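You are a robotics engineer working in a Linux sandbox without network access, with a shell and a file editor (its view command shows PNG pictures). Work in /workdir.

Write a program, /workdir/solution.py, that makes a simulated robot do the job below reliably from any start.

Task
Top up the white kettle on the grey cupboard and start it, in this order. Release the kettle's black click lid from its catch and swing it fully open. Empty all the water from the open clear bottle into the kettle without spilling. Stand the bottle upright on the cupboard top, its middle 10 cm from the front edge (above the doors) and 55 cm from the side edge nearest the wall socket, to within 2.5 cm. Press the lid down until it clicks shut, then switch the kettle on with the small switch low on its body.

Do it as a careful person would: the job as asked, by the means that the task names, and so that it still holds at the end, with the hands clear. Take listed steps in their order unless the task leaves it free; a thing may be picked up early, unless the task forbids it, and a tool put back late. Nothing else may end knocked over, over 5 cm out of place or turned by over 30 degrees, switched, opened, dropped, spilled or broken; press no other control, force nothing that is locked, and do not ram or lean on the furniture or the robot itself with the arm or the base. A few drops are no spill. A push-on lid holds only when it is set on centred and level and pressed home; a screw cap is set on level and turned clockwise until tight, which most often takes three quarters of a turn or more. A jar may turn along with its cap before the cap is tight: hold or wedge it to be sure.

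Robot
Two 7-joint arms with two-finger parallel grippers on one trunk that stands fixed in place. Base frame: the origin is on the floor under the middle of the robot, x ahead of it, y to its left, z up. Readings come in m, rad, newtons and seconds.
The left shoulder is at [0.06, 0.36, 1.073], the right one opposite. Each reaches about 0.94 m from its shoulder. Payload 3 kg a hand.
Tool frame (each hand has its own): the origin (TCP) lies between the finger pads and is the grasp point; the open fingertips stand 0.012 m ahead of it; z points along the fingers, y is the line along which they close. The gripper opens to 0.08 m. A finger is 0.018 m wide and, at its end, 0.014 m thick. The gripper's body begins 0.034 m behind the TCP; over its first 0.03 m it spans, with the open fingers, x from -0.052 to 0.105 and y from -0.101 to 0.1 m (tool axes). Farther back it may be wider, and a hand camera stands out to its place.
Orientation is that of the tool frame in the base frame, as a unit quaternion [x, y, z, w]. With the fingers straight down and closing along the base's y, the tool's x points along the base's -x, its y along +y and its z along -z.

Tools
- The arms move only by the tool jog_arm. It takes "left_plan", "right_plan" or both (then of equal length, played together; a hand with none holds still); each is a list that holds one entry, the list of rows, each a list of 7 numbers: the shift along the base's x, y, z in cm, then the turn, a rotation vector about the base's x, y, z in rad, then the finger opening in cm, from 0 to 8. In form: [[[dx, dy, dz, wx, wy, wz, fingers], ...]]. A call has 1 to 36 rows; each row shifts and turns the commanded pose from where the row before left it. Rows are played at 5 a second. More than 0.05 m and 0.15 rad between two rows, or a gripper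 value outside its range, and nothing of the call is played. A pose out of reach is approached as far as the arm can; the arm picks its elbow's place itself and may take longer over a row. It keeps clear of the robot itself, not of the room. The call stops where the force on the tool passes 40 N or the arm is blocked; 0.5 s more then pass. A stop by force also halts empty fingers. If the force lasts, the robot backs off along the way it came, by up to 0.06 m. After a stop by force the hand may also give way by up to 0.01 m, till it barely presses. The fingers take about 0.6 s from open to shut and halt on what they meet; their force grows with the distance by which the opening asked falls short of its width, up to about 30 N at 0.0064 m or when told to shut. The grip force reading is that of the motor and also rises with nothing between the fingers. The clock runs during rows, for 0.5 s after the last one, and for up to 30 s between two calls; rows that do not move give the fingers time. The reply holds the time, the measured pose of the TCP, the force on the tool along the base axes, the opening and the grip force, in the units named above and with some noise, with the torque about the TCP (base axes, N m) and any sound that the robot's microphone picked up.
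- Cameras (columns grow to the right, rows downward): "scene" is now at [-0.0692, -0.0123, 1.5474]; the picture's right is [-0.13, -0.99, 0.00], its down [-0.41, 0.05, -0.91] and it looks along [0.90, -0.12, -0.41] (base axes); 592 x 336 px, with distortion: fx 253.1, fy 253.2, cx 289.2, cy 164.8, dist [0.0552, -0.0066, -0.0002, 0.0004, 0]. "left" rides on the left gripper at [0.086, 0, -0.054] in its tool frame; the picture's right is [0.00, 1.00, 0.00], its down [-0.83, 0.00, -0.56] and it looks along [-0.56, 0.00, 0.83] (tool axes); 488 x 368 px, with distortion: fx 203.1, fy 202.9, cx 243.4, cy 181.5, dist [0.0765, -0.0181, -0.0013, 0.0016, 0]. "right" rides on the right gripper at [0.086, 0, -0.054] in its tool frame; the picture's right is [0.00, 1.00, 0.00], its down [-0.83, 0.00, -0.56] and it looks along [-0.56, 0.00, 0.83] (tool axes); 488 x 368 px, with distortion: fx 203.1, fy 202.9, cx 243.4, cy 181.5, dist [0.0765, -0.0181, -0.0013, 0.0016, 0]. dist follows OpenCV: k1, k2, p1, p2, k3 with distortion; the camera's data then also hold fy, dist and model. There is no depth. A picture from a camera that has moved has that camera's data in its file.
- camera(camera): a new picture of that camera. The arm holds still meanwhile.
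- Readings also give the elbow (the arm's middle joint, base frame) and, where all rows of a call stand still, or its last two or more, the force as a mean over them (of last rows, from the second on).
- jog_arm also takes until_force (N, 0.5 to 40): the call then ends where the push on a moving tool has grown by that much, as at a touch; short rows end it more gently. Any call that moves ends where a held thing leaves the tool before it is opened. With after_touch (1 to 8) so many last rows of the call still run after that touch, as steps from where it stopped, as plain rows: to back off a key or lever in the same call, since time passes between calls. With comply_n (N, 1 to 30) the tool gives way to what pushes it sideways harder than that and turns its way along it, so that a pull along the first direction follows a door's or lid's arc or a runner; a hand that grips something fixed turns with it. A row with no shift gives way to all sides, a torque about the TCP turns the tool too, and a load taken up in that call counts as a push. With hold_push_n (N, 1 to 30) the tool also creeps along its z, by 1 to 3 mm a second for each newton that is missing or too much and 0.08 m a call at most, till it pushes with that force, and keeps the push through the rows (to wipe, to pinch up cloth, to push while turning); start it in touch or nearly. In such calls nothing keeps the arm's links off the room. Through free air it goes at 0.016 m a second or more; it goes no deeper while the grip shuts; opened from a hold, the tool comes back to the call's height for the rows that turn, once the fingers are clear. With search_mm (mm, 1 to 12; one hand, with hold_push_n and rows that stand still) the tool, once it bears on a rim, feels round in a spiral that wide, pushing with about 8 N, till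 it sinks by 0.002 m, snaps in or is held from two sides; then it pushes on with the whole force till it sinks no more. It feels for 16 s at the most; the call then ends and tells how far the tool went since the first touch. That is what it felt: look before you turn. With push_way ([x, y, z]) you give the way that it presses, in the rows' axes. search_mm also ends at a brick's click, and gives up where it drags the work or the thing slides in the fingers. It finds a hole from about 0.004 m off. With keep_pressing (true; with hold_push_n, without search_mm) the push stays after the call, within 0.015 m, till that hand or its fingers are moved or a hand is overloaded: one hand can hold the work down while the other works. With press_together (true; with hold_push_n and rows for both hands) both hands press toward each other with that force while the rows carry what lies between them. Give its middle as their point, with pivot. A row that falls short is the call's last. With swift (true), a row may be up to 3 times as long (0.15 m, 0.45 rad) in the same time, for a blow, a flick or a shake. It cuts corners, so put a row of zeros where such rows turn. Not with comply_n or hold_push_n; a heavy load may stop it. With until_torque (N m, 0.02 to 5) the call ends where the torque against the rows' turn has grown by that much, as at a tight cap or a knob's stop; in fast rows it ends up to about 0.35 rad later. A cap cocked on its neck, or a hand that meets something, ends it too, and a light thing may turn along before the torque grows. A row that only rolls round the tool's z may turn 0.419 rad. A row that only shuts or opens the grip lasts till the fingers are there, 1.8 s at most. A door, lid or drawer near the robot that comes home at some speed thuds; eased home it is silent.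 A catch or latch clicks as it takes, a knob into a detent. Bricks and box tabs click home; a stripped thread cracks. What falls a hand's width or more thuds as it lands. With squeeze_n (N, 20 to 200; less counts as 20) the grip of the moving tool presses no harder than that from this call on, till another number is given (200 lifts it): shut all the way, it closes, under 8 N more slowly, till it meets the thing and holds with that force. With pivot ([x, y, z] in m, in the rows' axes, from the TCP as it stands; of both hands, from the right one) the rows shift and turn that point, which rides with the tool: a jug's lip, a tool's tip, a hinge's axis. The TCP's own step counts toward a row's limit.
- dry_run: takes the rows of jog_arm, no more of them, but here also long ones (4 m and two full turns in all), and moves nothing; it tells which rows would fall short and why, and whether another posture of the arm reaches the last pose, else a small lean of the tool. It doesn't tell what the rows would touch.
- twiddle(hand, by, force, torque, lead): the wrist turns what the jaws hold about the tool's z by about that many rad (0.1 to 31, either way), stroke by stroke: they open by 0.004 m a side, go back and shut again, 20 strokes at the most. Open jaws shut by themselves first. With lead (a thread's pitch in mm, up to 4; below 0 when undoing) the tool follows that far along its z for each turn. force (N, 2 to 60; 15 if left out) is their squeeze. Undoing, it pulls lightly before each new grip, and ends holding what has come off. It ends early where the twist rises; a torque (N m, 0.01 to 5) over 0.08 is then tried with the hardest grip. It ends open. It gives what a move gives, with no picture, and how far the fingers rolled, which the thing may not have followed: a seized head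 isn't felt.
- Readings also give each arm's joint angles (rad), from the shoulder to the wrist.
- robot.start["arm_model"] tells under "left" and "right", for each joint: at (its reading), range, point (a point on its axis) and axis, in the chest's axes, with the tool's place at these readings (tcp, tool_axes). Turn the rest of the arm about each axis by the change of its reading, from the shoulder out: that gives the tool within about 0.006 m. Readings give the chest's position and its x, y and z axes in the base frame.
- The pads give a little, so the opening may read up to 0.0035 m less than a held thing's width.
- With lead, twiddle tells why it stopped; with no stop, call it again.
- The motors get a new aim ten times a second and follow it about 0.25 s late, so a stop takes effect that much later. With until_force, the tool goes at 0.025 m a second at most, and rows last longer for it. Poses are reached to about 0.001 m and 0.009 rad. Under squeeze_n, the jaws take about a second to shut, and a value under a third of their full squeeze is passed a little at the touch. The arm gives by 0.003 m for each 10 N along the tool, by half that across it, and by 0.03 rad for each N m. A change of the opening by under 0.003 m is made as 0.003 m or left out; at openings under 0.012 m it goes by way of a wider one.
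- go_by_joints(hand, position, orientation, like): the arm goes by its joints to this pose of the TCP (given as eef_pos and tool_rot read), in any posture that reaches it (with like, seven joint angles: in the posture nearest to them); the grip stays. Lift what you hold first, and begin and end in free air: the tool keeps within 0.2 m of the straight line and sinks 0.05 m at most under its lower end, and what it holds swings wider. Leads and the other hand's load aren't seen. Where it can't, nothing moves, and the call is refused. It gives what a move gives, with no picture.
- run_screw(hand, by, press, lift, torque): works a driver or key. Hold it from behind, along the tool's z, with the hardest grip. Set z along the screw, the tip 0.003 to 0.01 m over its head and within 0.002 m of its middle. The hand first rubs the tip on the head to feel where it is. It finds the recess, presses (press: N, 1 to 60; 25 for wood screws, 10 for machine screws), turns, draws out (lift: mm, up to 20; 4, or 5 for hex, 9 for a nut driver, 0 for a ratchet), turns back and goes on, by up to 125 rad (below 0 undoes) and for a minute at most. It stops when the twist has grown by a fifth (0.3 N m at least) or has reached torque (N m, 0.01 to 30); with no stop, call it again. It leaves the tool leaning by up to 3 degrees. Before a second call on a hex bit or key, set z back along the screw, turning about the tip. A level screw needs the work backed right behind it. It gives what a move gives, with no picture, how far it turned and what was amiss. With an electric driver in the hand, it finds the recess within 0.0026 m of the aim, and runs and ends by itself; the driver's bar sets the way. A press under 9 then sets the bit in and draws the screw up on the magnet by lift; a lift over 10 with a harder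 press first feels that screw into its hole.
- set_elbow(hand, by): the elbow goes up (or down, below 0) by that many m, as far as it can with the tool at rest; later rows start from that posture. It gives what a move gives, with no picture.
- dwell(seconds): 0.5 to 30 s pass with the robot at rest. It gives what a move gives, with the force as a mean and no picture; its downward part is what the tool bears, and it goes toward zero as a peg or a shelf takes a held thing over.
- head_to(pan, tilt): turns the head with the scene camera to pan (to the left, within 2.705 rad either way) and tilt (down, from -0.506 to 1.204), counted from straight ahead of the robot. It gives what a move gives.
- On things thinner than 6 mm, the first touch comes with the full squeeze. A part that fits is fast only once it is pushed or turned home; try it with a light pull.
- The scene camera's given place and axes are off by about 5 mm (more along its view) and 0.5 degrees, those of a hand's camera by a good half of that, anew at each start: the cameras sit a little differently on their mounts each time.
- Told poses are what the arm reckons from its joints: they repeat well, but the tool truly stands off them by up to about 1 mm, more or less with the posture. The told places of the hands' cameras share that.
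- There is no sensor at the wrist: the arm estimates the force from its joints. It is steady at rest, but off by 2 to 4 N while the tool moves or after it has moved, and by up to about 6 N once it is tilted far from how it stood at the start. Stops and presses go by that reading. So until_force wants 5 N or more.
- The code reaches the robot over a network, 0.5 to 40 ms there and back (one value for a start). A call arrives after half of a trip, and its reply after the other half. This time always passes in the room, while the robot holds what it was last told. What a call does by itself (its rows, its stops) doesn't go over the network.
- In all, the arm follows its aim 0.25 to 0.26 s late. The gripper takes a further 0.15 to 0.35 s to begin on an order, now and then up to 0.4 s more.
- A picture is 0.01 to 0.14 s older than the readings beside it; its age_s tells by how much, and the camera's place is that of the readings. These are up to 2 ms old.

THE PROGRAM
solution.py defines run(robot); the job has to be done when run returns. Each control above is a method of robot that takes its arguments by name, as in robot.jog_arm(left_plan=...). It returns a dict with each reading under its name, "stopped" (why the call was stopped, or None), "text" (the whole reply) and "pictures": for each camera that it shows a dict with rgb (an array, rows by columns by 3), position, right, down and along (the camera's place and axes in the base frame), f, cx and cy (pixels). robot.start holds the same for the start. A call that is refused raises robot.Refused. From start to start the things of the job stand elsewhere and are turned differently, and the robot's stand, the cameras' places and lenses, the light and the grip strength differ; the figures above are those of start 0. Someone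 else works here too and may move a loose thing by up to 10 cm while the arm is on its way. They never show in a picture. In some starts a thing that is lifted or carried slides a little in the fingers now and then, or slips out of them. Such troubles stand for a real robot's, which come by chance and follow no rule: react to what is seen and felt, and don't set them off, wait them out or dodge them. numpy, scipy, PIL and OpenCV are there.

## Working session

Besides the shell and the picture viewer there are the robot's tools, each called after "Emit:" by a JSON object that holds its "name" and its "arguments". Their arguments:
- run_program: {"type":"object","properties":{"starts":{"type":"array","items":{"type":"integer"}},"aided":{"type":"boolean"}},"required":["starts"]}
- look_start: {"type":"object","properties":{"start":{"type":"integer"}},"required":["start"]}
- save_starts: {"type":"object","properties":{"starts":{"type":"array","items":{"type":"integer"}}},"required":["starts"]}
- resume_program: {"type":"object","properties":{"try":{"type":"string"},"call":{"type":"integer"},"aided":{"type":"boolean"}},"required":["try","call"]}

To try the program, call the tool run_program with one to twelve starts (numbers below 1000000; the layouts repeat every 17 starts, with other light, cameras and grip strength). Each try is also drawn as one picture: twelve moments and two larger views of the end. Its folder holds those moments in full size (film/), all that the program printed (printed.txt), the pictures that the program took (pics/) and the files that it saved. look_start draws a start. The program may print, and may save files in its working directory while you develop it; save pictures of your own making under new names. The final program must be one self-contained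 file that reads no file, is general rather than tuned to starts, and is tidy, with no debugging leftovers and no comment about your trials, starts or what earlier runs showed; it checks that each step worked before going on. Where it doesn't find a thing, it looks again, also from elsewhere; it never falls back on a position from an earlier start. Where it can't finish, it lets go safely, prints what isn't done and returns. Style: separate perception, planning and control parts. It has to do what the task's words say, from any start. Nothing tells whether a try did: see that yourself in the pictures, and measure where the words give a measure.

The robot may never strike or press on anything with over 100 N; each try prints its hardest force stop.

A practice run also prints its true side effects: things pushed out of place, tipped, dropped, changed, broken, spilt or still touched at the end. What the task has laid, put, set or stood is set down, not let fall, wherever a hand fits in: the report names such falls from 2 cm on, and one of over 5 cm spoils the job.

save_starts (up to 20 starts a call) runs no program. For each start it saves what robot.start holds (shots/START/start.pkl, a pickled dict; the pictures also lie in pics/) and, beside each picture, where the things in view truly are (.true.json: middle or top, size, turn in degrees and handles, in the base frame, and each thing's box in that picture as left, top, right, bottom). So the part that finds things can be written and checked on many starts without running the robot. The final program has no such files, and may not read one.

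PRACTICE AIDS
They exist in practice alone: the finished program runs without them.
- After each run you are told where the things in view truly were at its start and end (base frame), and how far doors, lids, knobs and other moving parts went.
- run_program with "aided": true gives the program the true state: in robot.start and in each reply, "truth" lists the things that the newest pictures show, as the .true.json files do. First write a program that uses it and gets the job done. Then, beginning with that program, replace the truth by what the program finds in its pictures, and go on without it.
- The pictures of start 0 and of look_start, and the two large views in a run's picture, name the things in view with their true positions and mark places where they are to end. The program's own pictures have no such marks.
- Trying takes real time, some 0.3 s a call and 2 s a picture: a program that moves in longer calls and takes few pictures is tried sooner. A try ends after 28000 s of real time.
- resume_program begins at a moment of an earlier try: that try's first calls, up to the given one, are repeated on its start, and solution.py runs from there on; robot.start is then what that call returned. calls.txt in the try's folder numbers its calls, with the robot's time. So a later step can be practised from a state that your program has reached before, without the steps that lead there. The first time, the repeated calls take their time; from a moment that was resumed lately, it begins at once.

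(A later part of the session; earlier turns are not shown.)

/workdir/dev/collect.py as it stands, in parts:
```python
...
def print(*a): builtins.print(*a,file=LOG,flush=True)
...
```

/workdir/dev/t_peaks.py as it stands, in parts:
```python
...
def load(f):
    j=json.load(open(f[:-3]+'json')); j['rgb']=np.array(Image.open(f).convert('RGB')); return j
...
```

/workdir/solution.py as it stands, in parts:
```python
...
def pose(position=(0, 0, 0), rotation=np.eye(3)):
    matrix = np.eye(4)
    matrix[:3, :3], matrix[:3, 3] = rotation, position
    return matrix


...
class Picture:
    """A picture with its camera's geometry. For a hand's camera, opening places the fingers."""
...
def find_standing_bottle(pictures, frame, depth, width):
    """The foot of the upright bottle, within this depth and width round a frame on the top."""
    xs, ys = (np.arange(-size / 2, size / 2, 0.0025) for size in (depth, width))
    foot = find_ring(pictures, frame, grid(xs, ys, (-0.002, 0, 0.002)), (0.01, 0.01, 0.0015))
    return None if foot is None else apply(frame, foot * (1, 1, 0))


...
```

Emit:
{"name": "run_program", "arguments": {"starts": [312,313,314,315,316,4242,15007,68001,171717,360360,555001,880123]}}

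```text
start 312: the program ran to its end; ended at 203 s after 125 calls; force stops 0; side effects: none; picture: runs/038_start312/film.png
truly, at the start (base frame, m): kettle lid middle [0.811, -0.105, 1.075], turned to -0.0 degrees (shut 0.0, open 82.0); water bottle middle [0.716, 0.229, 0.966], turned -90.0 degrees; kettle middle [0.81, -0.133, 0.974], turned -90.0 degrees; drinks cupboard top top [0.827, 0.2, 0.86], turned -90.0 degrees; kettle switch middle [0.713, -0.157, 0.898], turned to 0.0 degrees (shut 0.0, open 14.0)
truly, at the end (base frame, m): kettle lid middle [0.81, -0.105, 1.075], turned to -0.0 degrees (shut 0.0, open 82.0); water bottle middle [0.713, 0.251, 0.966], turned -86.0 degrees; kettle middle [0.81, -0.133, 0.974], turned -90.0 degrees; drinks cupboard top top [0.827, 0.2, 0.86], turned -90.0 degrees; kettle switch middle [0.715, -0.157, 0.888], turned to 14.0 degrees (shut 0.0, open 14.0); kettle base middle [0.81, -0.102, 0.871], turned -90.0 degrees; teaspoon middle [0.69, 0.36, 0.867], turned 110.0 degrees; kettle cord middle [0.957, -0.191, 0.9]; lid middle [0.77, 0.33, 0.866], turned 90.0 degrees; cup lid middle [0.85, 0.45, 0.979], turned -90.0 degrees; kettle plug middle [1.022, -0.24, 0.99], turned -90.0 degrees
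truly, parts that move: kettle lid turns from 0 (shut) to 82 (open) degrees: -0 at the start, -0 to 82 on the way, -0 at the end; kettle switch turns from 0 (shut) to 14 (open) degrees: 0 at the start, 0 to 14 on the way, 14 at the end
Done: the kettle is topped up, shut and switched on, and the bottle stands at its place.

start 313: the program ran to its end; ended at 201 s after 124 calls; force stops 0; side effects: none; picture: runs/038_start313/film.png
truly, at the start (base frame, m): kettle lid middle [0.811, -0.155, 1.075], turned to -0.0 degrees (shut 0.0, open 82.0); water bottle middle [0.704, 0.091, 0.966], turned 157.0 degrees; kettle middle [0.81, -0.183, 0.974], turned -90.0 degrees; drinks cupboard top top [0.827, 0.15, 0.86], turned -90.0 degrees; kettle switch middle [0.713, -0.207, 0.898], turned to 0.0 degrees (shut 0.0, open 14.0)
truly, at the end (base frame, m): kettle lid middle [0.812, -0.156, 1.075], turned to -0.0 degrees (shut 0.0, open 82.0); water bottle middle [0.717, 0.197, 0.966], turned 165.0 degrees; kettle middle [0.811, -0.184, 0.974], turned -91.0 degrees; drinks cupboard top top [0.827, 0.15, 0.86], turned -90.0 degrees; kettle switch middle [0.715, -0.206, 0.888], turned to 14.0 degrees (shut 0.0, open 14.0); kettle base middle [0.81, -0.152, 0.871], turned -90.0 degrees; kettle cord middle [0.957, -0.241, 0.9]; teaspoon middle [0.69, 0.348, 0.867], turned 110.0 degrees; lid middle [0.77, 0.318, 0.866], turned 90.0 degrees; kettle plug middle [1.022, -0.29, 0.99], turned -90.0 degrees
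truly, parts that move: kettle lid turns from 0 (shut) to 82 (open) degrees: -0 at the start, -0 to 82 on the way, -0 at the end; kettle switch turns from 0 (shut) to 14 (open) degrees: 0 at the start, 0 to 14 on the way, 14 at the end
Done: the kettle is topped up, shut and switched on, and the bottle stands at its place.

start 314: the program ran to its end; ended at 175 s after 104 calls; force stops 0; side effects: none; picture: runs/038_start314/film.png
truly, at the start (base frame, m): kettle lid middle [0.861, -0.105, 1.075], turned to -0.0 degrees (shut 0.0, open 82.0); water bottle middle [0.77, 0.155, 0.966], turned 121.0 degrees; kettle middle [0.86, -0.133, 0.974], turned -90.0 degrees; kettle switch middle [0.763, -0.157, 0.898], turned to 0.0 degrees (shut 0.0, open 14.0)
truly, at the end (base frame, m): kettle lid middle [0.861, -0.106, 1.075], turned to -0.0 degrees (shut 0.0, open 82.0); water bottle middle [0.763, 0.25, 0.966], turned 125.0 degrees; kettle middle [0.86, -0.134, 0.974], turned -90.0 degrees; drinks cupboard top top [0.877, 0.2, 0.86], turned -90.0 degrees; kettle switch middle [0.764, -0.157, 0.888], turned to 14.0 degrees (shut 0.0, open 14.0); kettle base middle [0.86, -0.102, 0.871], turned -90.0 degrees; kettle cord middle [1.007, -0.191, 0.9]; teaspoon middle [0.74, 0.38, 0.867], turned 110.0 degrees; lid middle [0.82, 0.35, 0.866], turned 90.0 degrees; kettle plug middle [1.072, -0.24, 0.99], turned -90.0 degrees
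truly, parts that move: kettle lid turns from 0 (shut) to 82 (open) degrees: -0 at the start, -0 to 82 on the way, -0 at the end; kettle switch turns from 0 (shut) to 14 (open) degrees: 0 at the start, 0 to 14 on the way, 14 at the end
Done: the kettle is topped up, shut and switched on, and the bottle stands at its place.

start 315: the program ran to its end; ended at 176 s after 104 calls; force stops 0; side effects: none; picture: runs/038_start315/film.png
truly, at the start (base frame, m): kettle lid middle [0.861, -0.155, 1.075], turned to -0.0 degrees (shut 0.0, open 82.0); water bottle middle [0.765, 0.141, 0.966], turned -64.0 degrees; kettle middle [0.86, -0.183, 0.974], turned -90.0 degrees; drinks cupboard top top [0.877, 0.15, 0.86], turned -90.0 degrees; kettle switch middle [0.764, -0.207, 0.898], turned to 0.0 degrees (shut 0.0, open 14.0)
truly, at the end (base frame, m): kettle lid middle [0.863, -0.155, 1.075], turned to -0.0 degrees (shut 0.0, open 82.0); water bottle middle [0.764, 0.199, 0.966], turned -59.0 degrees; kettle middle [0.861, -0.183, 0.974], turned -92.0 degrees; drinks cupboard top top [0.877, 0.15, 0.86], turned -90.0 degrees; kettle switch middle [0.765, -0.204, 0.888], turned to 14.0 degrees (shut 0.0, open 14.0); kettle base middle [0.86, -0.152, 0.871], turned -90.0 degrees; teaspoon middle [0.706, 0.28, 0.867], turned 110.0 degrees; cup lid middle [0.866, 0.37, 0.979], turned -90.0 degrees; lid middle [0.786, 0.25, 0.866], turned 90.0 degrees; kettle cord middle [1.007, -0.241, 0.9]; kettle plug middle [1.072, -0.29, 0.99], turned -90.0 degrees
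truly, parts that move: kettle lid turns from 0 (shut) to 82 (open) degrees: -0 at the start, -0 to 82 on the way, -0 at the end; kettle switch turns from 0 (shut) to 14 (open) degrees: 0 at the start, 0 to 14 on the way, 14 at the end
Done: the kettle is topped up, shut and switched on, and the bottle stands at its place.

start 316: the program ran to its end; ended at 177 s after 104 calls; force stops 0; side effects: none; picture: runs/038_start316/film.png
truly, at the start (base frame, m): kettle lid middle [0.811, -0.105, 1.075], turned to -0.0 degrees (shut 0.0, open 82.0); water bottle middle [0.739, 0.148, 0.966], turned -30.0 degrees; kettle middle [0.81, -0.133, 0.974], turned -90.0 degrees; drinks cupboard top top [0.827, 0.2, 0.86], turned -90.0 degrees; kettle switch middle [0.713, -0.157, 0.898], turned to 0.0 degrees (shut 0.0, open 14.0)
truly, at the end (base frame, m): kettle lid middle [0.811, -0.106, 1.075], turned to -0.0 degrees (shut 0.0, open 82.0); water bottle middle [0.714, 0.249, 0.966], turned -23.0 degrees; kettle middle [0.81, -0.134, 0.974], turned -89.0 degrees; drinks cupboard top top [0.827, 0.2, 0.86], turned -90.0 degrees; kettle switch middle [0.715, -0.158, 0.888], turned to 14.0 degrees (shut 0.0, open 14.0); kettle base middle [0.81, -0.102, 0.871], turned -90.0 degrees; kettle cord middle [0.957, -0.191, 0.9]; teaspoon middle [0.69, 0.381, 0.867], turned 110.0 degrees; lid middle [0.77, 0.351, 0.866], turned 90.0 degrees; kettle plug middle [1.022, -0.24, 0.99], turned -90.0 degrees; cup lid middle [0.85, 0.471, 0.979], turned -90.0 degrees
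truly, parts that move: kettle lid turns from 0 (shut) to 82 (open) degrees: -0 at the start, -0 to 82 on the way, -0 at the end; kettle switch turns from 0 (shut) to 14 (open) degrees: 0 at the start, 0 to 14 on the way, 14 at the end
Done: the kettle is topped up, shut and switched on, and the bottle stands at its place.

start 4242: the program ran to its end; ended at 176 s after 104 calls; force stops 0; side effects: none; picture: runs/038_start4242/film.png
truly, at the start (base frame, m): kettle lid middle [0.861, -0.155, 1.075], turned to -0.0 degrees (shut 0.0, open 82.0); water bottle middle [0.765, 0.141, 0.966], turned -64.0 degrees; kettle middle [0.86, -0.183, 0.974], turned -90.0 degrees; drinks cupboard top top [0.877, 0.15, 0.86], turned -90.0 degrees; kettle switch middle [0.763, -0.207, 0.898], turned to 0.0 degrees (shut 0.0, open 14.0)
truly, at the end (base frame, m): kettle lid middle [0.861, -0.155, 1.075], turned to -0.0 degrees (shut 0.0, open 82.0); water bottle middle [0.765, 0.201, 0.966], turned -59.0 degrees; kettle middle [0.86, -0.183, 0.974], turned -90.0 degrees; drinks cupboard top top [0.877, 0.15, 0.86], turned -90.0 degrees; kettle switch middle [0.764, -0.207, 0.888], turned to 14.0 degrees (shut 0.0, open 14.0); kettle base middle [0.86, -0.152, 0.871], turned -90.0 degrees; teaspoon middle [0.706, 0.28, 0.867], turned 110.0 degrees; cup lid middle [0.866, 0.37, 0.979], turned -90.0 degrees; lid middle [0.786, 0.25, 0.866], turned 90.0 degrees; kettle cord middle [1.007, -0.241, 0.9]; kettle plug middle [1.072, -0.29, 0.99], turned -90.0 degrees
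truly, parts that move: kettle lid turns from 0 (shut) to 82 (open) degrees: -0 at the start, -0 to 82 on the way, -0 at the end; kettle switch turns from 0 (shut) to 14 (open) degrees: 0 at the start, 0 to 14 on the way, 14 at the end
Done: the kettle is topped up, shut and switched on, and the bottle stands at its place.

start 15007: the program ran to its end; ended at 175 s after 104 calls; force stops 0; side effects: none; picture: runs/038_start15007/film.png
truly, at the start (base frame, m): kettle lid middle [0.861, -0.155, 1.075], turned to -0.0 degrees (shut 0.0, open 82.0); water bottle middle [0.752, 0.13, 0.966], turned 128.0 degrees; kettle middle [0.86, -0.183, 0.974], turned -90.0 degrees; drinks cupboard top top [0.877, 0.15, 0.86], turned -90.0 degrees; kettle switch middle [0.763, -0.207, 0.898], turned to 0.0 degrees (shut 0.0, open 14.0)
truly, at the end (base frame, m): kettle lid middle [0.861, -0.156, 1.075], turned to -0.0 degrees (shut 0.0, open 82.0); water bottle middle [0.765, 0.201, 0.966], turned 133.0 degrees; kettle middle [0.86, -0.184, 0.974], turned -91.0 degrees; drinks cupboard top top [0.877, 0.15, 0.86], turned -90.0 degrees; kettle switch middle [0.765, -0.206, 0.888], turned to 14.0 degrees (shut 0.0, open 14.0); kettle base middle [0.86, -0.152, 0.871], turned -90.0 degrees; teaspoon middle [0.74, 0.309, 0.867], turned 110.0 degrees; kettle cord middle [1.007, -0.241, 0.9]; lid middle [0.82, 0.279, 0.866], turned 90.0 degrees; cup lid middle [0.9, 0.399, 0.979], turned -90.0 degrees; kettle plug middle [1.072, -0.29, 0.99], turned -90.0 degrees
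truly, parts that move: kettle lid turns from 0 (shut) to 82 (open) degrees: -0 at the start, -0 to 82 on the way, -0 at the end; kettle switch turns from 0 (shut) to 14 (open) degrees: 0 at the start, 0 to 14 on the way, 14 at the end
Done: the kettle is topped up, shut and switched on, and the bottle stands at its place.

start 68001: the program ran to its end; ended at 174 s after 104 calls; force stops 0; side effects: none; picture: runs/038_start68001/film.png
truly, at the start (base frame, m): kettle lid middle [0.861, -0.155, 1.075], turned to -0.0 degrees (shut 0.0, open 82.0); water bottle middle [0.73, 0.073, 0.966], turned -39.0 degrees; kettle middle [0.86, -0.183, 0.974], turned -90.0 degrees; drinks cupboard top top [0.877, 0.15, 0.86], turned -90.0 degrees; kettle switch middle [0.763, -0.207, 0.898], turned to 0.0 degrees (shut 0.0, open 14.0)
truly, at the end (base frame, m): kettle lid middle [0.861, -0.156, 1.075], turned to -0.0 degrees (shut 0.0, open 82.0); water bottle middle [0.764, 0.201, 0.966], turned -29.0 degrees; kettle middle [0.86, -0.184, 0.974], turned -90.0 degrees; drinks cupboard top top [0.877, 0.15, 0.86], turned -90.0 degrees; kettle switch middle [0.765, -0.206, 0.888], turned to 14.0 degrees (shut 0.0, open 14.0); kettle base middle [0.86, -0.152, 0.871], turned -90.0 degrees; teaspoon middle [0.699, 0.28, 0.867], turned 110.0 degrees; cup lid middle [0.859, 0.37, 0.979], turned -90.0 degrees; lid middle [0.779, 0.25, 0.866], turned 90.0 degrees; kettle cord middle [1.007, -0.241, 0.9]; kettle plug middle [1.072, -0.29, 0.99], turned -90.0 degrees; white paper cup middle [0.859, 0.37, 0.918], turned -90.0 degrees
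truly, parts that move: kettle lid turns from 0 (shut) to 82 (open) degrees: -0 at the start, -0 to 82 on the way, -0 at the end; kettle switch turns from 0 (shut) to 14 (open) degrees: 0 at the start, 0 to 14 on the way, 14 at the end
Done: the kettle is topped up, shut and switched on, and the bottle stands at its place.

start 171717: the program ran to its end; ended at 179 s after 104 calls; force stops 0; side effects: none; picture: runs/038_start171717/film.png
truly, at the start (base frame, m): kettle lid middle [0.811, -0.155, 1.075], turned to -0.0 degrees (shut 0.0, open 82.0); water bottle middle [0.7, 0.184, 0.966], turned 176.0 degrees; kettle middle [0.81, -0.183, 0.974], turned -90.0 degrees; drinks cupboard top top [0.827, 0.15, 0.86], turned -90.0 degrees; kettle switch middle [0.713, -0.207, 0.898], turned to 0.0 degrees (shut 0.0, open 14.0)
truly, at the end (base frame, m): kettle lid middle [0.811, -0.156, 1.075], turned to -0.0 degrees (shut 0.0, open 82.0); water bottle middle [0.714, 0.199, 0.966], turned -179.0 degrees; kettle middle [0.81, -0.184, 0.974], turned -90.0 degrees; drinks cupboard top top [0.827, 0.15, 0.86], turned -90.0 degrees; kettle switch middle [0.714, -0.207, 0.888], turned to 14.0 degrees (shut 0.0, open 14.0); kettle base middle [0.81, -0.152, 0.871], turned -90.0 degrees; teaspoon middle [0.69, 0.323, 0.867], turned 110.0 degrees; kettle cord middle [0.957, -0.241, 0.9]; lid middle [0.77, 0.293, 0.866], turned 90.0 degrees; kettle plug middle [1.022, -0.29, 0.99], turned -90.0 degrees; cup lid middle [0.85, 0.413, 0.979], turned -90.0 degrees
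truly, parts that move: kettle lid turns from 0 (shut) to 82 (open) degrees: -0 at the start, -0 to 82 on the way, -0 at the end; kettle switch turns from 0 (shut) to 14 (open) degrees: 0 at the start, 0 to 14 on the way, 14 at the end
Done: the kettle is topped up, shut and switched on, and the bottle stands at its place.

start 360360: the program ran to its end; ended at 178 s after 104 calls; force stops 0; side effects: none; picture: runs/038_start360360/film.png
truly, at the start (base frame, m): kettle lid middle [0.811, -0.105, 1.075], turned to -0.0 degrees (shut 0.0, open 82.0); water bottle middle [0.719, 0.257, 0.966], turned -68.0 degrees; kettle middle [0.81, -0.133, 0.974], turned -90.0 degrees; drinks cupboard top top [0.827, 0.2, 0.86], turned -90.0 degrees; kettle switch middle [0.713, -0.157, 0.898], turned to 0.0 degrees (shut 0.0, open 14.0)
truly, at the end (base frame, m): kettle lid middle [0.811, -0.106, 1.075], turned to -0.0 degrees (shut 0.0, open 82.0); water bottle middle [0.712, 0.249, 0.966], turned -69.0 degrees; kettle middle [0.81, -0.134, 0.974], turned -90.0 degrees; drinks cupboard top top [0.827, 0.2, 0.86], turned -90.0 degrees; kettle switch middle [0.715, -0.157, 0.888], turned to 14.0 degrees (shut 0.0, open 14.0); kettle base middle [0.81, -0.102, 0.871], turned -90.0 degrees; kettle cord middle [0.957, -0.191, 0.9]; teaspoon middle [0.69, 0.401, 0.867], turned 110.0 degrees; kettle plug middle [1.022, -0.24, 0.99], turned -90.0 degrees; lid middle [0.77, 0.371, 0.866], turned 90.0 degrees
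truly, parts that move: kettle lid turns from 0 (shut) to 82 (open) degrees: -0 at the start, -0 to 82 on the way, -0 at the end; kettle switch turns from 0 (shut) to 14 (open) degrees: 0 at the start, 0 to 14 on the way, 14 at the end
Done: the kettle is topped up, shut and switched on, and the bottle stands at its place.

start 555001: the program ran to its end; ended at 178 s after 104 calls; force stops 0; side effects: none; picture: runs/038_start555001/film.png
truly, at the start (base frame, m): kettle lid middle [0.861, -0.105, 1.075], turned to -0.0 degrees (shut 0.0, open 82.0); water bottle middle [0.768, 0.184, 0.966], turned -136.0 degrees; kettle middle [0.86, -0.133, 0.974], turned -90.0 degrees; drinks cupboard top top [0.877, 0.2, 0.86], turned -90.0 degrees; kettle switch middle [0.763, -0.157, 0.898], turned to 0.0 degrees (shut 0.0, open 14.0)
truly, at the end (base frame, m): kettle lid middle [0.86, -0.105, 1.075], turned to -0.0 degrees (shut 0.0, open 82.0); water bottle middle [0.759, 0.248, 0.966], turned -129.0 degrees; kettle middle [0.86, -0.133, 0.974], turned -90.0 degrees; drinks cupboard top top [0.877, 0.2, 0.86], turned -90.0 degrees; kettle switch middle [0.764, -0.157, 0.888], turned to 14.0 degrees (shut 0.0, open 14.0); kettle base middle [0.86, -0.102, 0.871], turned -90.0 degrees; teaspoon middle [0.703, 0.33, 0.867], turned 110.0 degrees; cup lid middle [0.863, 0.42, 0.979], turned -90.0 degrees; lid middle [0.783, 0.3, 0.866], turned 90.0 degrees; kettle cord middle [1.007, -0.191, 0.9]; kettle plug middle [1.072, -0.24, 0.99], turned -90.0 degrees
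truly, parts that move: kettle lid turns from 0 (shut) to 82 (open) degrees: -0 at the start, -0 to 82 on the way, -0 at the end; kettle switch turns from 0 (shut) to 14 (open) degrees: 0 at the start, 0 to 14 on the way, 14 at the end
Done: the kettle is topped up, shut and switched on, and the bottle stands at its place.

start 880123: the program ran to its end; ended at 176 s after 104 calls; force stops 0; side effects: none; picture: runs/038_start880123/film.png
truly, at the start (base frame, m): kettle lid middle [0.761, -0.055, 1.075], turned to -0.0 degrees (shut 0.0, open 82.0); water bottle middle [0.659, 0.155, 0.966], turned 66.0 degrees; kettle middle [0.76, -0.083, 0.974], turned -90.0 degrees; drinks cupboard top top [0.777, 0.25, 0.86], turned -90.0 degrees; kettle switch middle [0.663, -0.107, 0.898], turned to 0.0 degrees (shut 0.0, open 14.0)
truly, at the end (base frame, m): kettle lid middle [0.76, -0.056, 1.075], turned to -0.0 degrees (shut 0.0, open 82.0); water bottle middle [0.664, 0.3, 0.966], turned 79.0 degrees; kettle middle [0.76, -0.084, 0.974], turned -90.0 degrees; drinks cupboard top top [0.777, 0.25, 0.86], turned -90.0 degrees; kettle switch middle [0.664, -0.107, 0.888], turned to 14.0 degrees (shut 0.0, open 14.0); kettle base middle [0.76, -0.052, 0.871], turned -90.0 degrees; kettle cord middle [0.907, -0.141, 0.9]; teaspoon middle [0.64, 0.437, 0.867], turned 110.0 degrees; lid middle [0.72, 0.407, 0.866], turned 90.0 degrees; kettle plug middle [0.972, -0.19, 0.99], turned -90.0 degrees
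truly, parts that move: kettle lid turns from 0 (shut) to 82 (open) degrees: -0 at the start, -0 to 82 on the way, -0 at the end; kettle switch turns from 0 (shut) to 14 (open) degrees: 0 at the start, 0 to 14 on the way, 14 at the end
Done: the kettle is topped up, shut and switched on, and the bottle stands at its place.
```

```bash
cd /workdir
for s in 312 313; do echo == $s; sed -n 30,66p runs/038_start$s/calls.txt | awk '{printf "%s:%s:%s ", $1,$2,substr($4,1,3)}'; echo; done; echo == 314;  sed -n 30,46p runs/038_start314/calls.txt | awk '{printf "%s:%s:%s ", $1,$2,substr($4,1,3)}'; echo
python - <<'EOF'
import glob, json, numpy as np
from PIL import Image, ImageDraw
rows=[]
for s in (312,313,314):
    fs=sorted(glob.glob(f'runs/038_start{s}/pics/*_right.png'))
    print(s,[f.split('/')[-1][:3] for f in fs][:14])
    rows.append(fs[7:10])
W,H=488,368
o=Image.new('RGB',(3*W,3*H))
for r,fs in enumerate(rows):
    for c,f in enumerate(fs):
        m=Image.open(f).rotate(180); ImageDraw.Draw(m).text((5,5),f[5:],fill=(255,0,0)); o.paste(m,(c*W,r*H))
o.save('/tmp/x.png')
# last left picture of every v5 try
ds=sorted(glob.glob('runs/036_*')+glob.glob('runs/037_*')+glob.glob('runs/038_*'))
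import importlib.util
sp=importlib.util.spec_from_file_location('s','solution.py'); S=importlib.util.module_from_spec(sp); sp.loader.exec_module(S)
o=Image.new('RGB',(8*190,4*260))
for i,d in enumerate(ds):
    fs=sorted(glob.glob(d+'/pics/*_left.png'))
    m=Image.open(fs[-1]).crop((190,160,330,352)).resize((190,260),Image.LANCZOS); ImageDraw.Draw(m).text((3,3),d[14:],fill=(255,0,0)); o.paste(m,((i%8)*190,(i//8)*260))
o.save('/tmp/y.png')
EOF
```

```text
== 312
30:41.5:cam 31:42.8:jog 32:42.9:cam 33:44.8:jog 34:46.4:jog 35:48.1:jog 36:48.1:cam 37:49.9:jog 38:50.0:cam 39:52.8:jog 40:52.9:cam 41:57.0:jog 42:57.0:cam 43:57.1:cam 44:64.2:jog 45:64.2:cam 46:64.3:cam 47:70.5:jog 48:70.6:cam 49:70.6:cam 50:75.9:jog 51:75.9:cam 52:76.0:cam 53:80.6:jog 54:80.7:cam 55:80.7:cam 56:85.4:jog 57:85.4:cam 58:85.5:cam 59:90.1:jog 60:90.2:cam 61:90.2:cam 62:94.9:jog 63:94.9:cam 64:95.0:cam 65:99.6:jog 66:102.2:dwe 
== 313
30:42.9:cam 31:44.2:jog 32:44.3:cam 33:46.3:jog 34:47.8:jog 35:50.0:jog 36:50.1:cam 37:52.3:jog 38:52.3:cam 39:53.6:jog 40:54.8:jog 41:56.1:jog 42:57.2:jog 43:59.4:jog 44:61.9:jog 45:61.9:cam 46:62.0:cam 47:65.0:jog 48:65.1:cam 49:66.4:jog 50:66.5:cam 51:67.8:jog 52:67.9:cam 53:69.8:jog 54:71.8:jog 55:73.5:jog 56:73.6:cam 57:75.3:jog 58:75.4:cam 59:77.8:jog 60:77.9:cam 61:81.9:jog 62:82.0:cam 63:82.0:cam 64:89.1:jog 65:89.2:cam 66:89.2:cam 
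== 314
30:41.6:cam 31:43.0:jog 32:43.0:cam 33:45.0:jog 34:46.9:jog 35:48.6:jog 36:48.6:cam 37:50.4:jog 38:50.4:cam 39:52.8:jog 40:52.8:cam 41:56.9:jog 42:56.9:cam 43:56.9:cam 44:64.0:jog 45:64.0:cam 46:64.0:cam 
312 ['000', '006', '008', '014', '017', '025', '030', '042', '044', '046', '049', '050', '053', '054']
313 ['000', '006', '008', '014', '017', '025', '030', '042', '044', '054', '066', '068', '070', '073']
314 ['000', '006', '008', '014', '017', '025', '030', '042', '044', '047', '049', '050', '053', '054']
```

View /tmp/x.png

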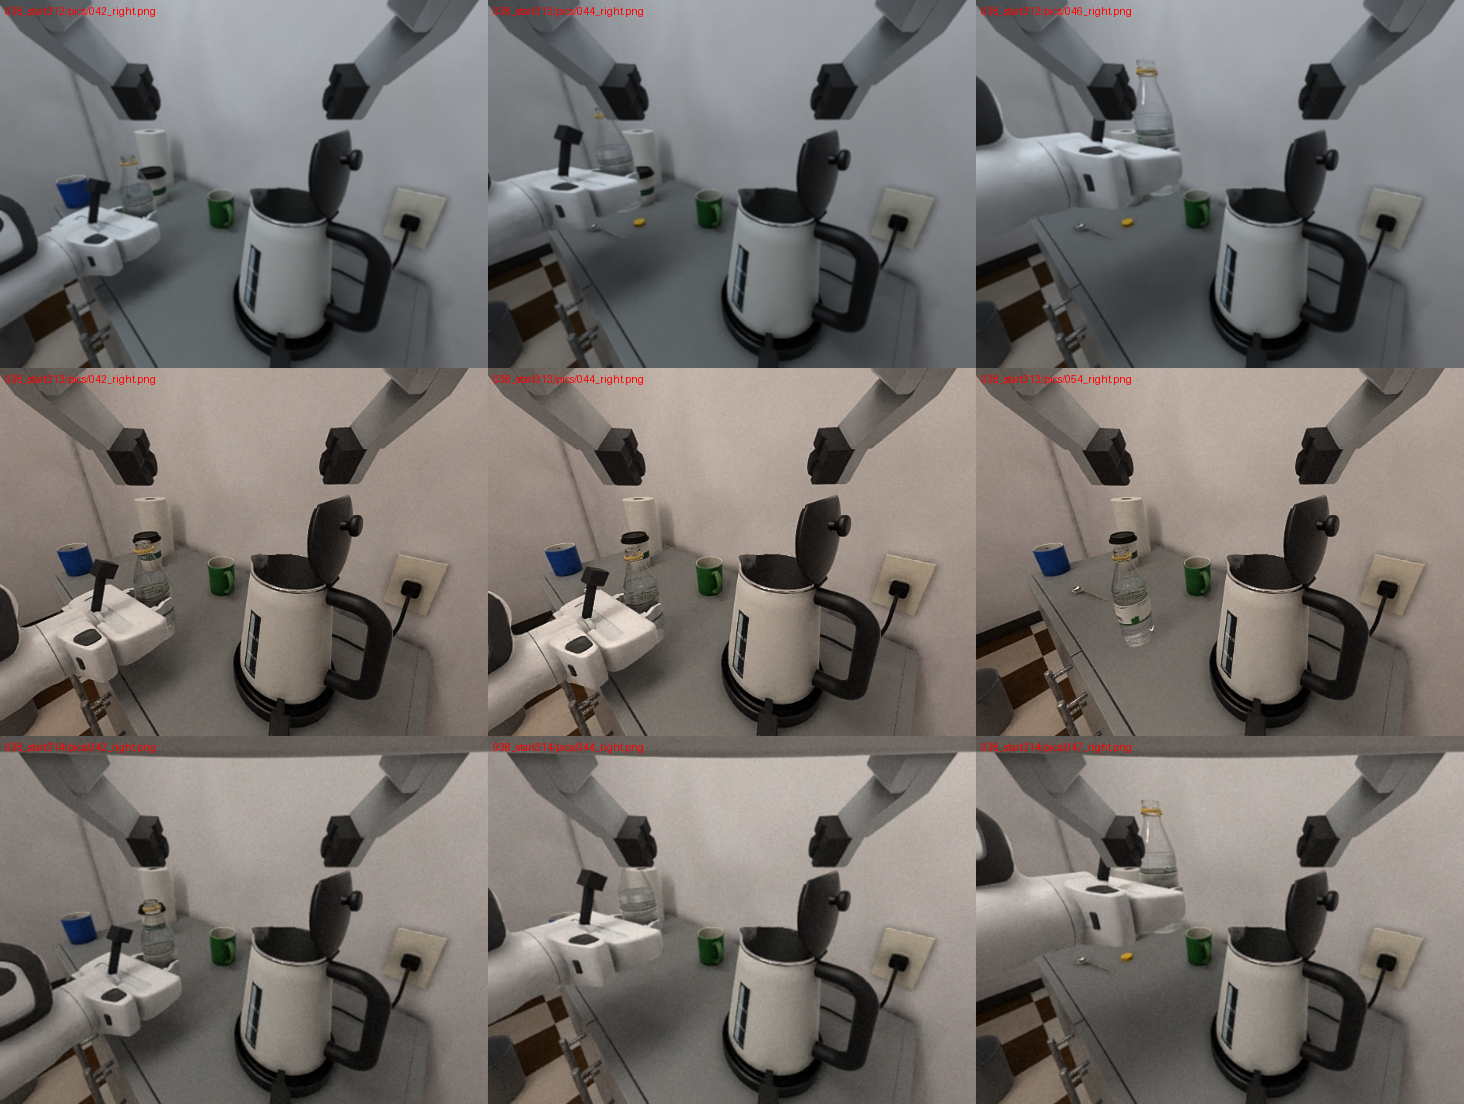

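View /tmp/y.png

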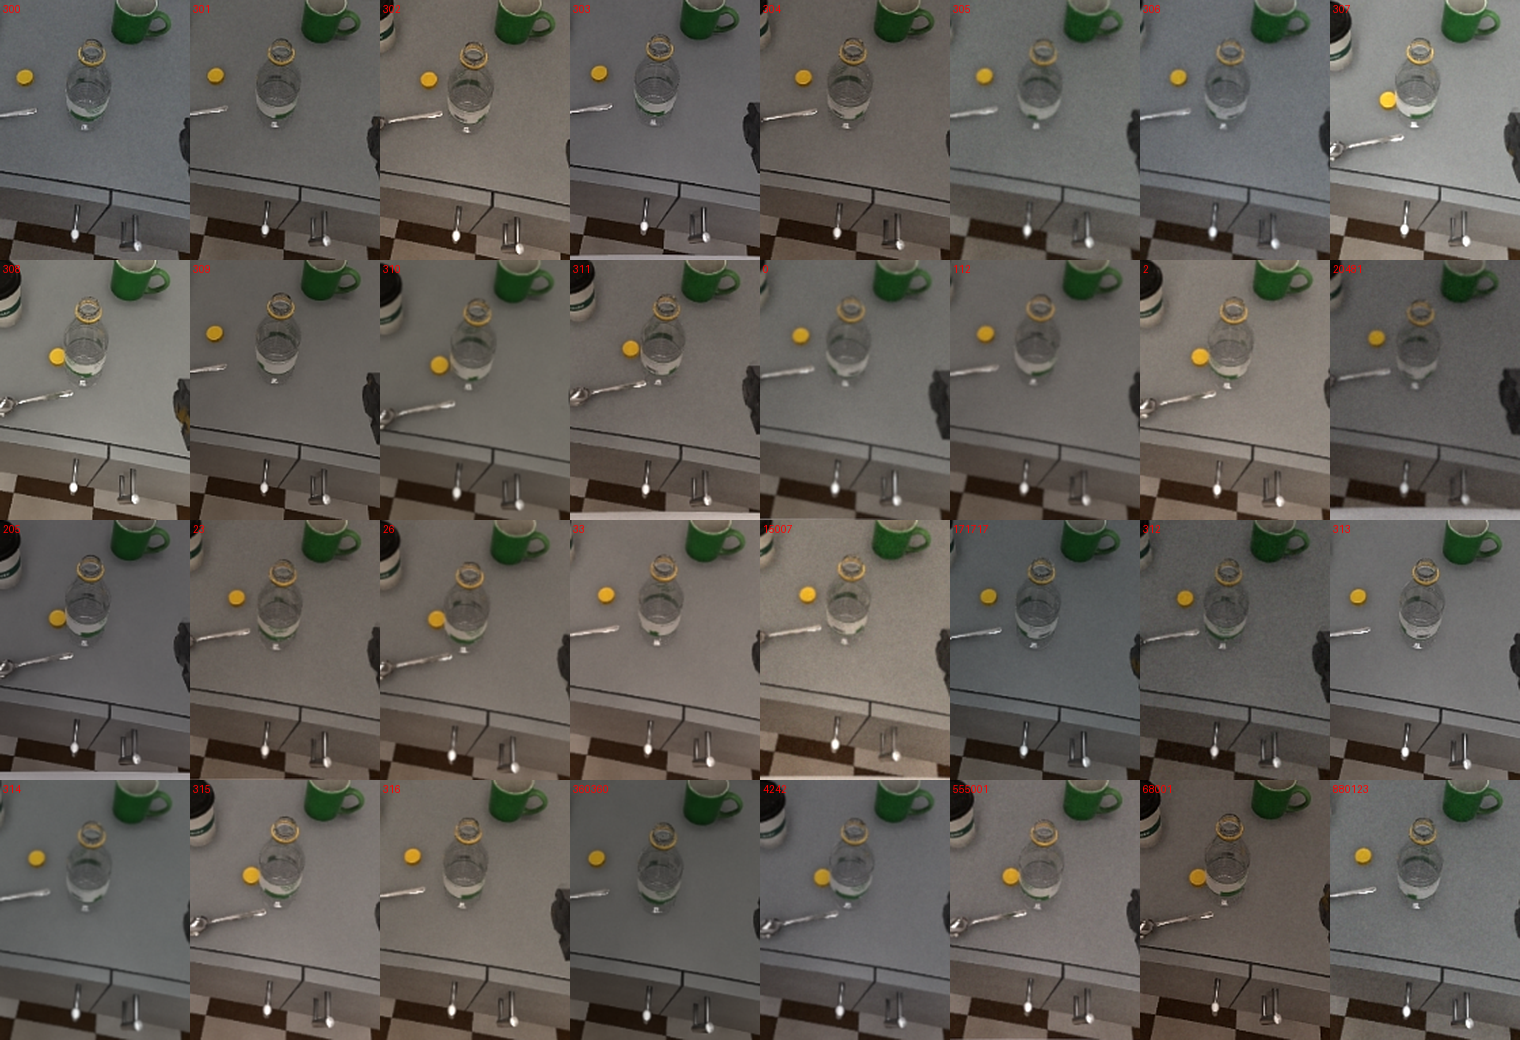

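```bash
cd /workdir; sed -n 66,125p runs/038_start312/calls.txt | awk '{printf "%s:%s:%s ", $1,$2,substr($4,1,3)}'; echo; echo; sed -n 66,104p runs/038_start314/calls.txt | awk '{printf "%s:%s:%s ", $1,$2,substr($4,1,3)}'; echo
python - <<'EOF'
import glob, json, numpy as np
from PIL import Image, ImageDraw
import importlib.util
sp=importlib.util.spec_from_file_location('s','solution.py'); S=importlib.util.module_from_spec(sp); sp.loader.exec_module(S)
fs=sorted(glob.glob('runs/038_start312/pics/*_left.png'))
print(fs[-7:])
o=Image.new('RGB',(3*488,2*368))
sel=[fs[-6],fs[-5],fs[-1]]
for i,f in enumerate(sel):
    m=Image.open(f).convert('RGB'); j=json.load(open(f[:-4]+'.json')); j['rgb']=np.asarray(m)
    p=S.Picture(j,0.08); foot=S.find_standing_bottle([p],S.pose((0.715,0.25,0.86)),0.15,0.15); print(f,foot)
    ImageDraw.Draw(m).text((5,5),f[5:],fill=(255,0,0)); o.paste(m,(i*488,0))
fr=sorted(glob.glob('runs/038_start312/pics/*_right.png'))
rs=[f for f in fr if int(f.split('/')[-1][:3])>=80][:3]
for i,f in enumerate(rs):
    m=Image.open(f).rotate(180); ImageDraw.Draw(m).text((5,5),f[5:],fill=(255,0,0)); o.paste(m,(i*488,368))
o.save('/tmp/z.png')
EOF
```

```text
66:102.2:dwe 67:104.7:dwe 68:111.6:jog 69:113.5:jog 70:115.0:dwe 71:116.1:jog 72:117.4:jog 73:118.6:jog 74:120.2:jog 75:122.5:jog 76:124.4:jog 77:124.5:cam 78:124.5:cam 79:127.6:jog 80:127.6:cam 81:129.0:jog 82:129.0:cam 83:130.4:jog 84:130.4:cam 85:132.4:jog 86:134.1:jog 87:135.9:jog 88:135.9:cam 89:137.7:jog 90:140.2:jog 91:146.5:jog 92:146.5:cam 93:147.8:jog 94:149.0:jog 95:150.3:jog 96:151.4:jog 97:153.6:jog 98:155.9:jog 99:155.9:cam 100:155.9:cam 101:158.5:jog 102:161.0:jog 103:165.7:go_ 104:166.7:hea 105:166.7:cam 106:166.8:cam 107:166.8:cam 108:171.3:jog 109:171.3:cam 110:176.0:jog 111:176.1:cam 112:178.8:jog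 113:180.8:jog 114:185.1:jog 115:187.3:jog 116:188.4:jog 117:190.2:jog 118:190.2:cam 119:193.9:jog 120:194.0:cam 121:196.1:jog 122:199.0:jog 123:201.1:jog 124:201.1:cam 125:203.1:jog 

66:101.0:dwe 67:103.5:dwe 68:110.4:jog 69:113.7:jog 70:119.8:jog 71:119.8:cam 72:121.2:jog 73:121.9:jog 74:122.8:jog 75:123.9:jog 76:126.0:jog 77:128.4:jog 78:128.4:cam 79:128.4:cam 80:130.9:jog 81:133.4:jog 82:138.1:go_ 83:139.1:hea 84:139.1:cam 85:139.1:cam 86:139.1:cam 87:143.8:jog 88:143.8:cam 89:148.5:jog 90:148.5:cam 91:150.6:jog 92:152.5:jog 93:156.8:jog 94:159.2:jog 95:160.5:jog 96:162.0:jog 97:162.1:cam 98:165.8:jog 99:165.8:cam 100:167.8:jog 101:170.8:jog 102:172.9:jog 103:172.9:cam 104:174.8:jog 
['runs/038_start312/pics/037_left.png', 'runs/038_start312/pics/092_left.png', 'runs/038_start312/pics/096_left.png', 'runs/038_start312/pics/098_left.png', 'runs/038_start312/pics/100_left.png', 'runs/038_start312/pics/118_left.png', 'runs/038_start312/pics/126_left.png']
runs/038_start312/pics/092_left.png None
runs/038_start312/pics/096_left.png None
runs/038_start312/pics/126_left.png [0.70832643 0.25548182 0.86      ]
```

View /tmp/z.png

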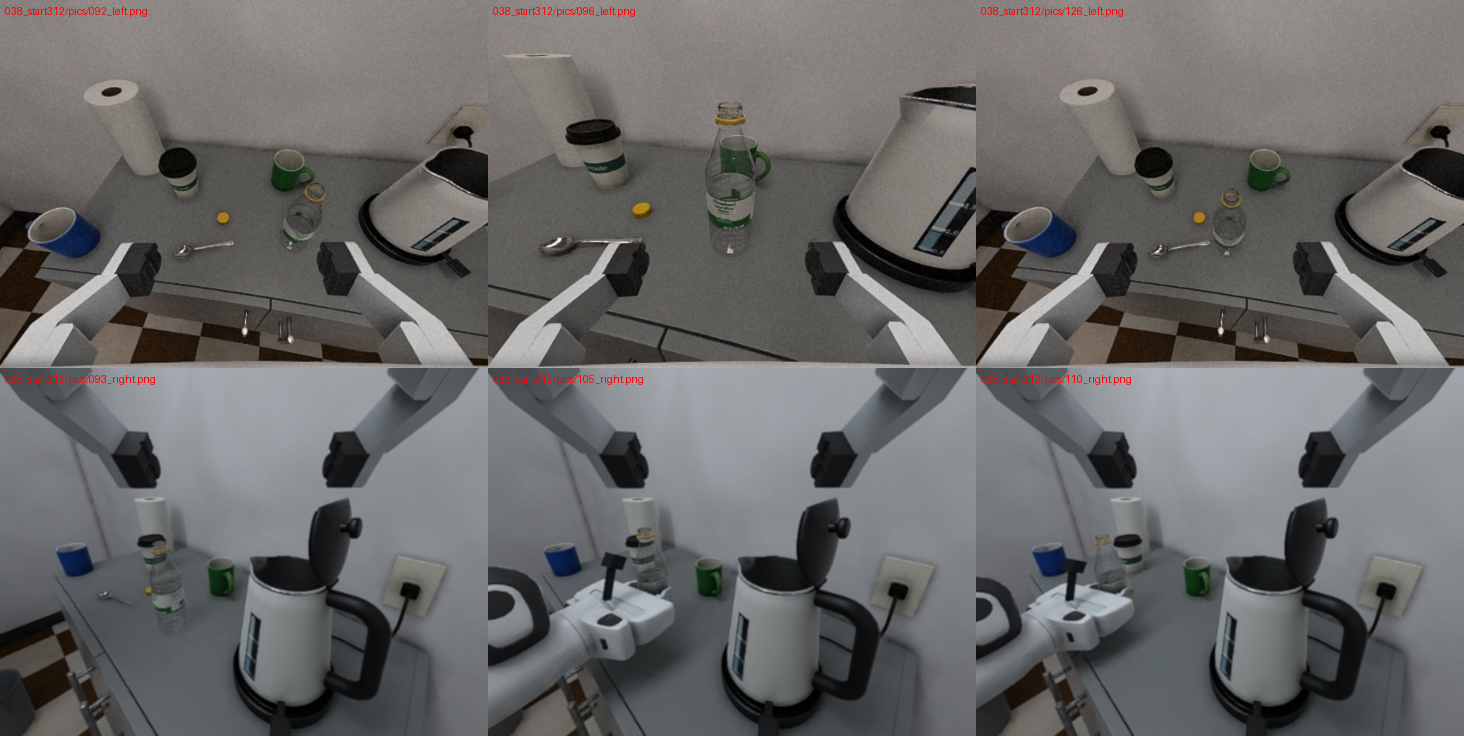

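View /workdir/runs/038_start880123/film.png

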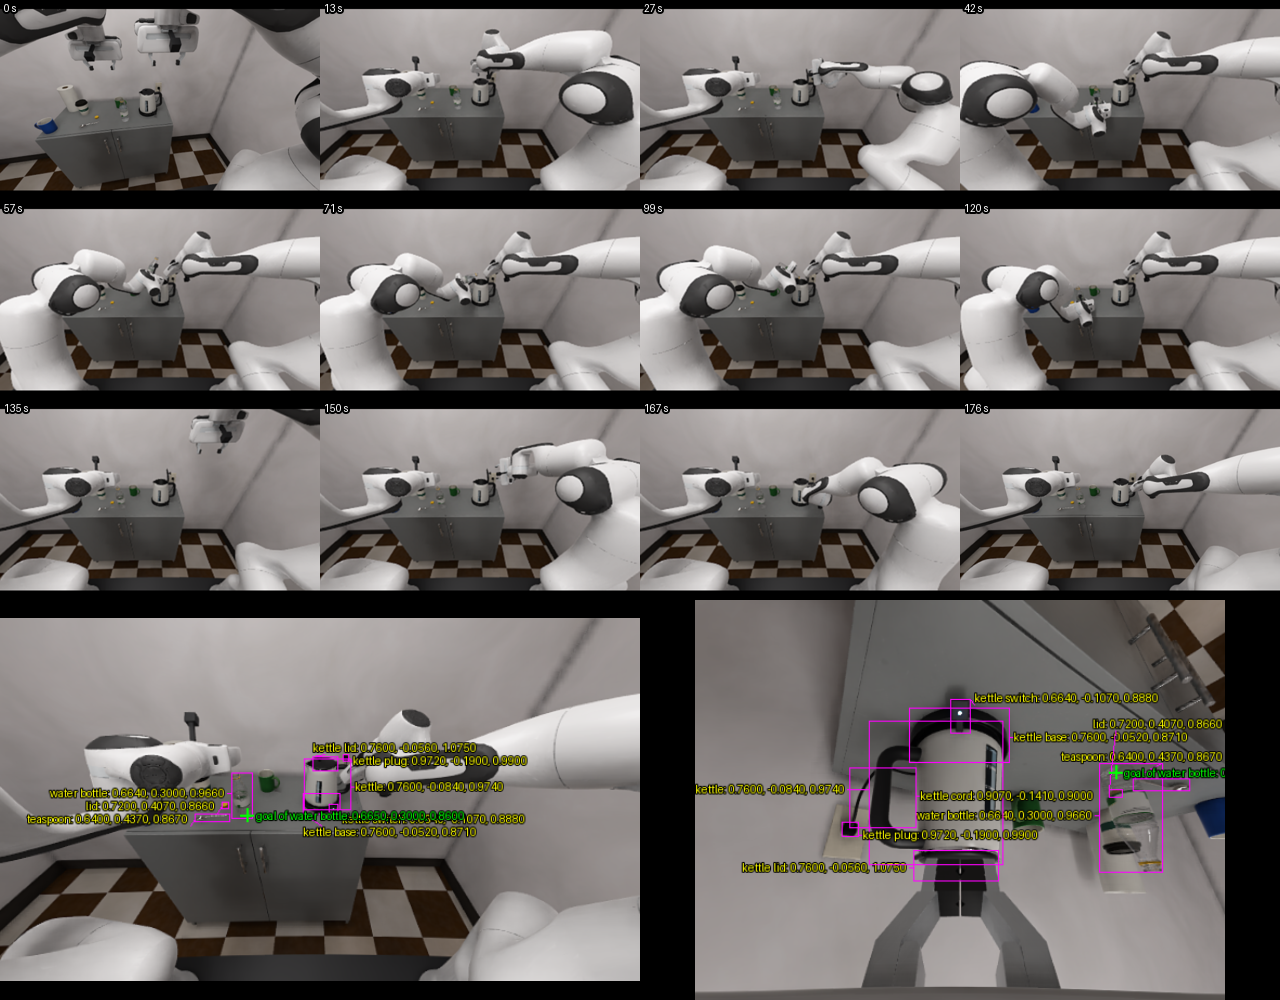

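```bash
cd /workdir && cmp solution.py dev/final_v5.py && echo identical && python3 -m py_compile solution.py && echo compiles && wc -l solution.py && grep -nE "open\(|pickle|truth|imwrite|np\.save|np\.load" solution.py; grep -nE "^(import|from) " solution.py
```

```text
identical
compiles
1116 solution.py
895:    def lid_is_open(self):
901:            if self.lid_is_open():
907:        if not self.lid_is_open():
1025:    def check_kettle_open(self):
1026:        if not (self.sees_kettle() and self.lid_is_open()):
1031:        self.check_kettle_open()
1033:        self.check_kettle_open()
1038:            self.check_kettle_open()
7:from contextlib import suppress
9:import cv2
10:import numpy as np
11:from scipy.ndimage import map_coordinates
12:from scipy.spatial.transform import Rotation
```

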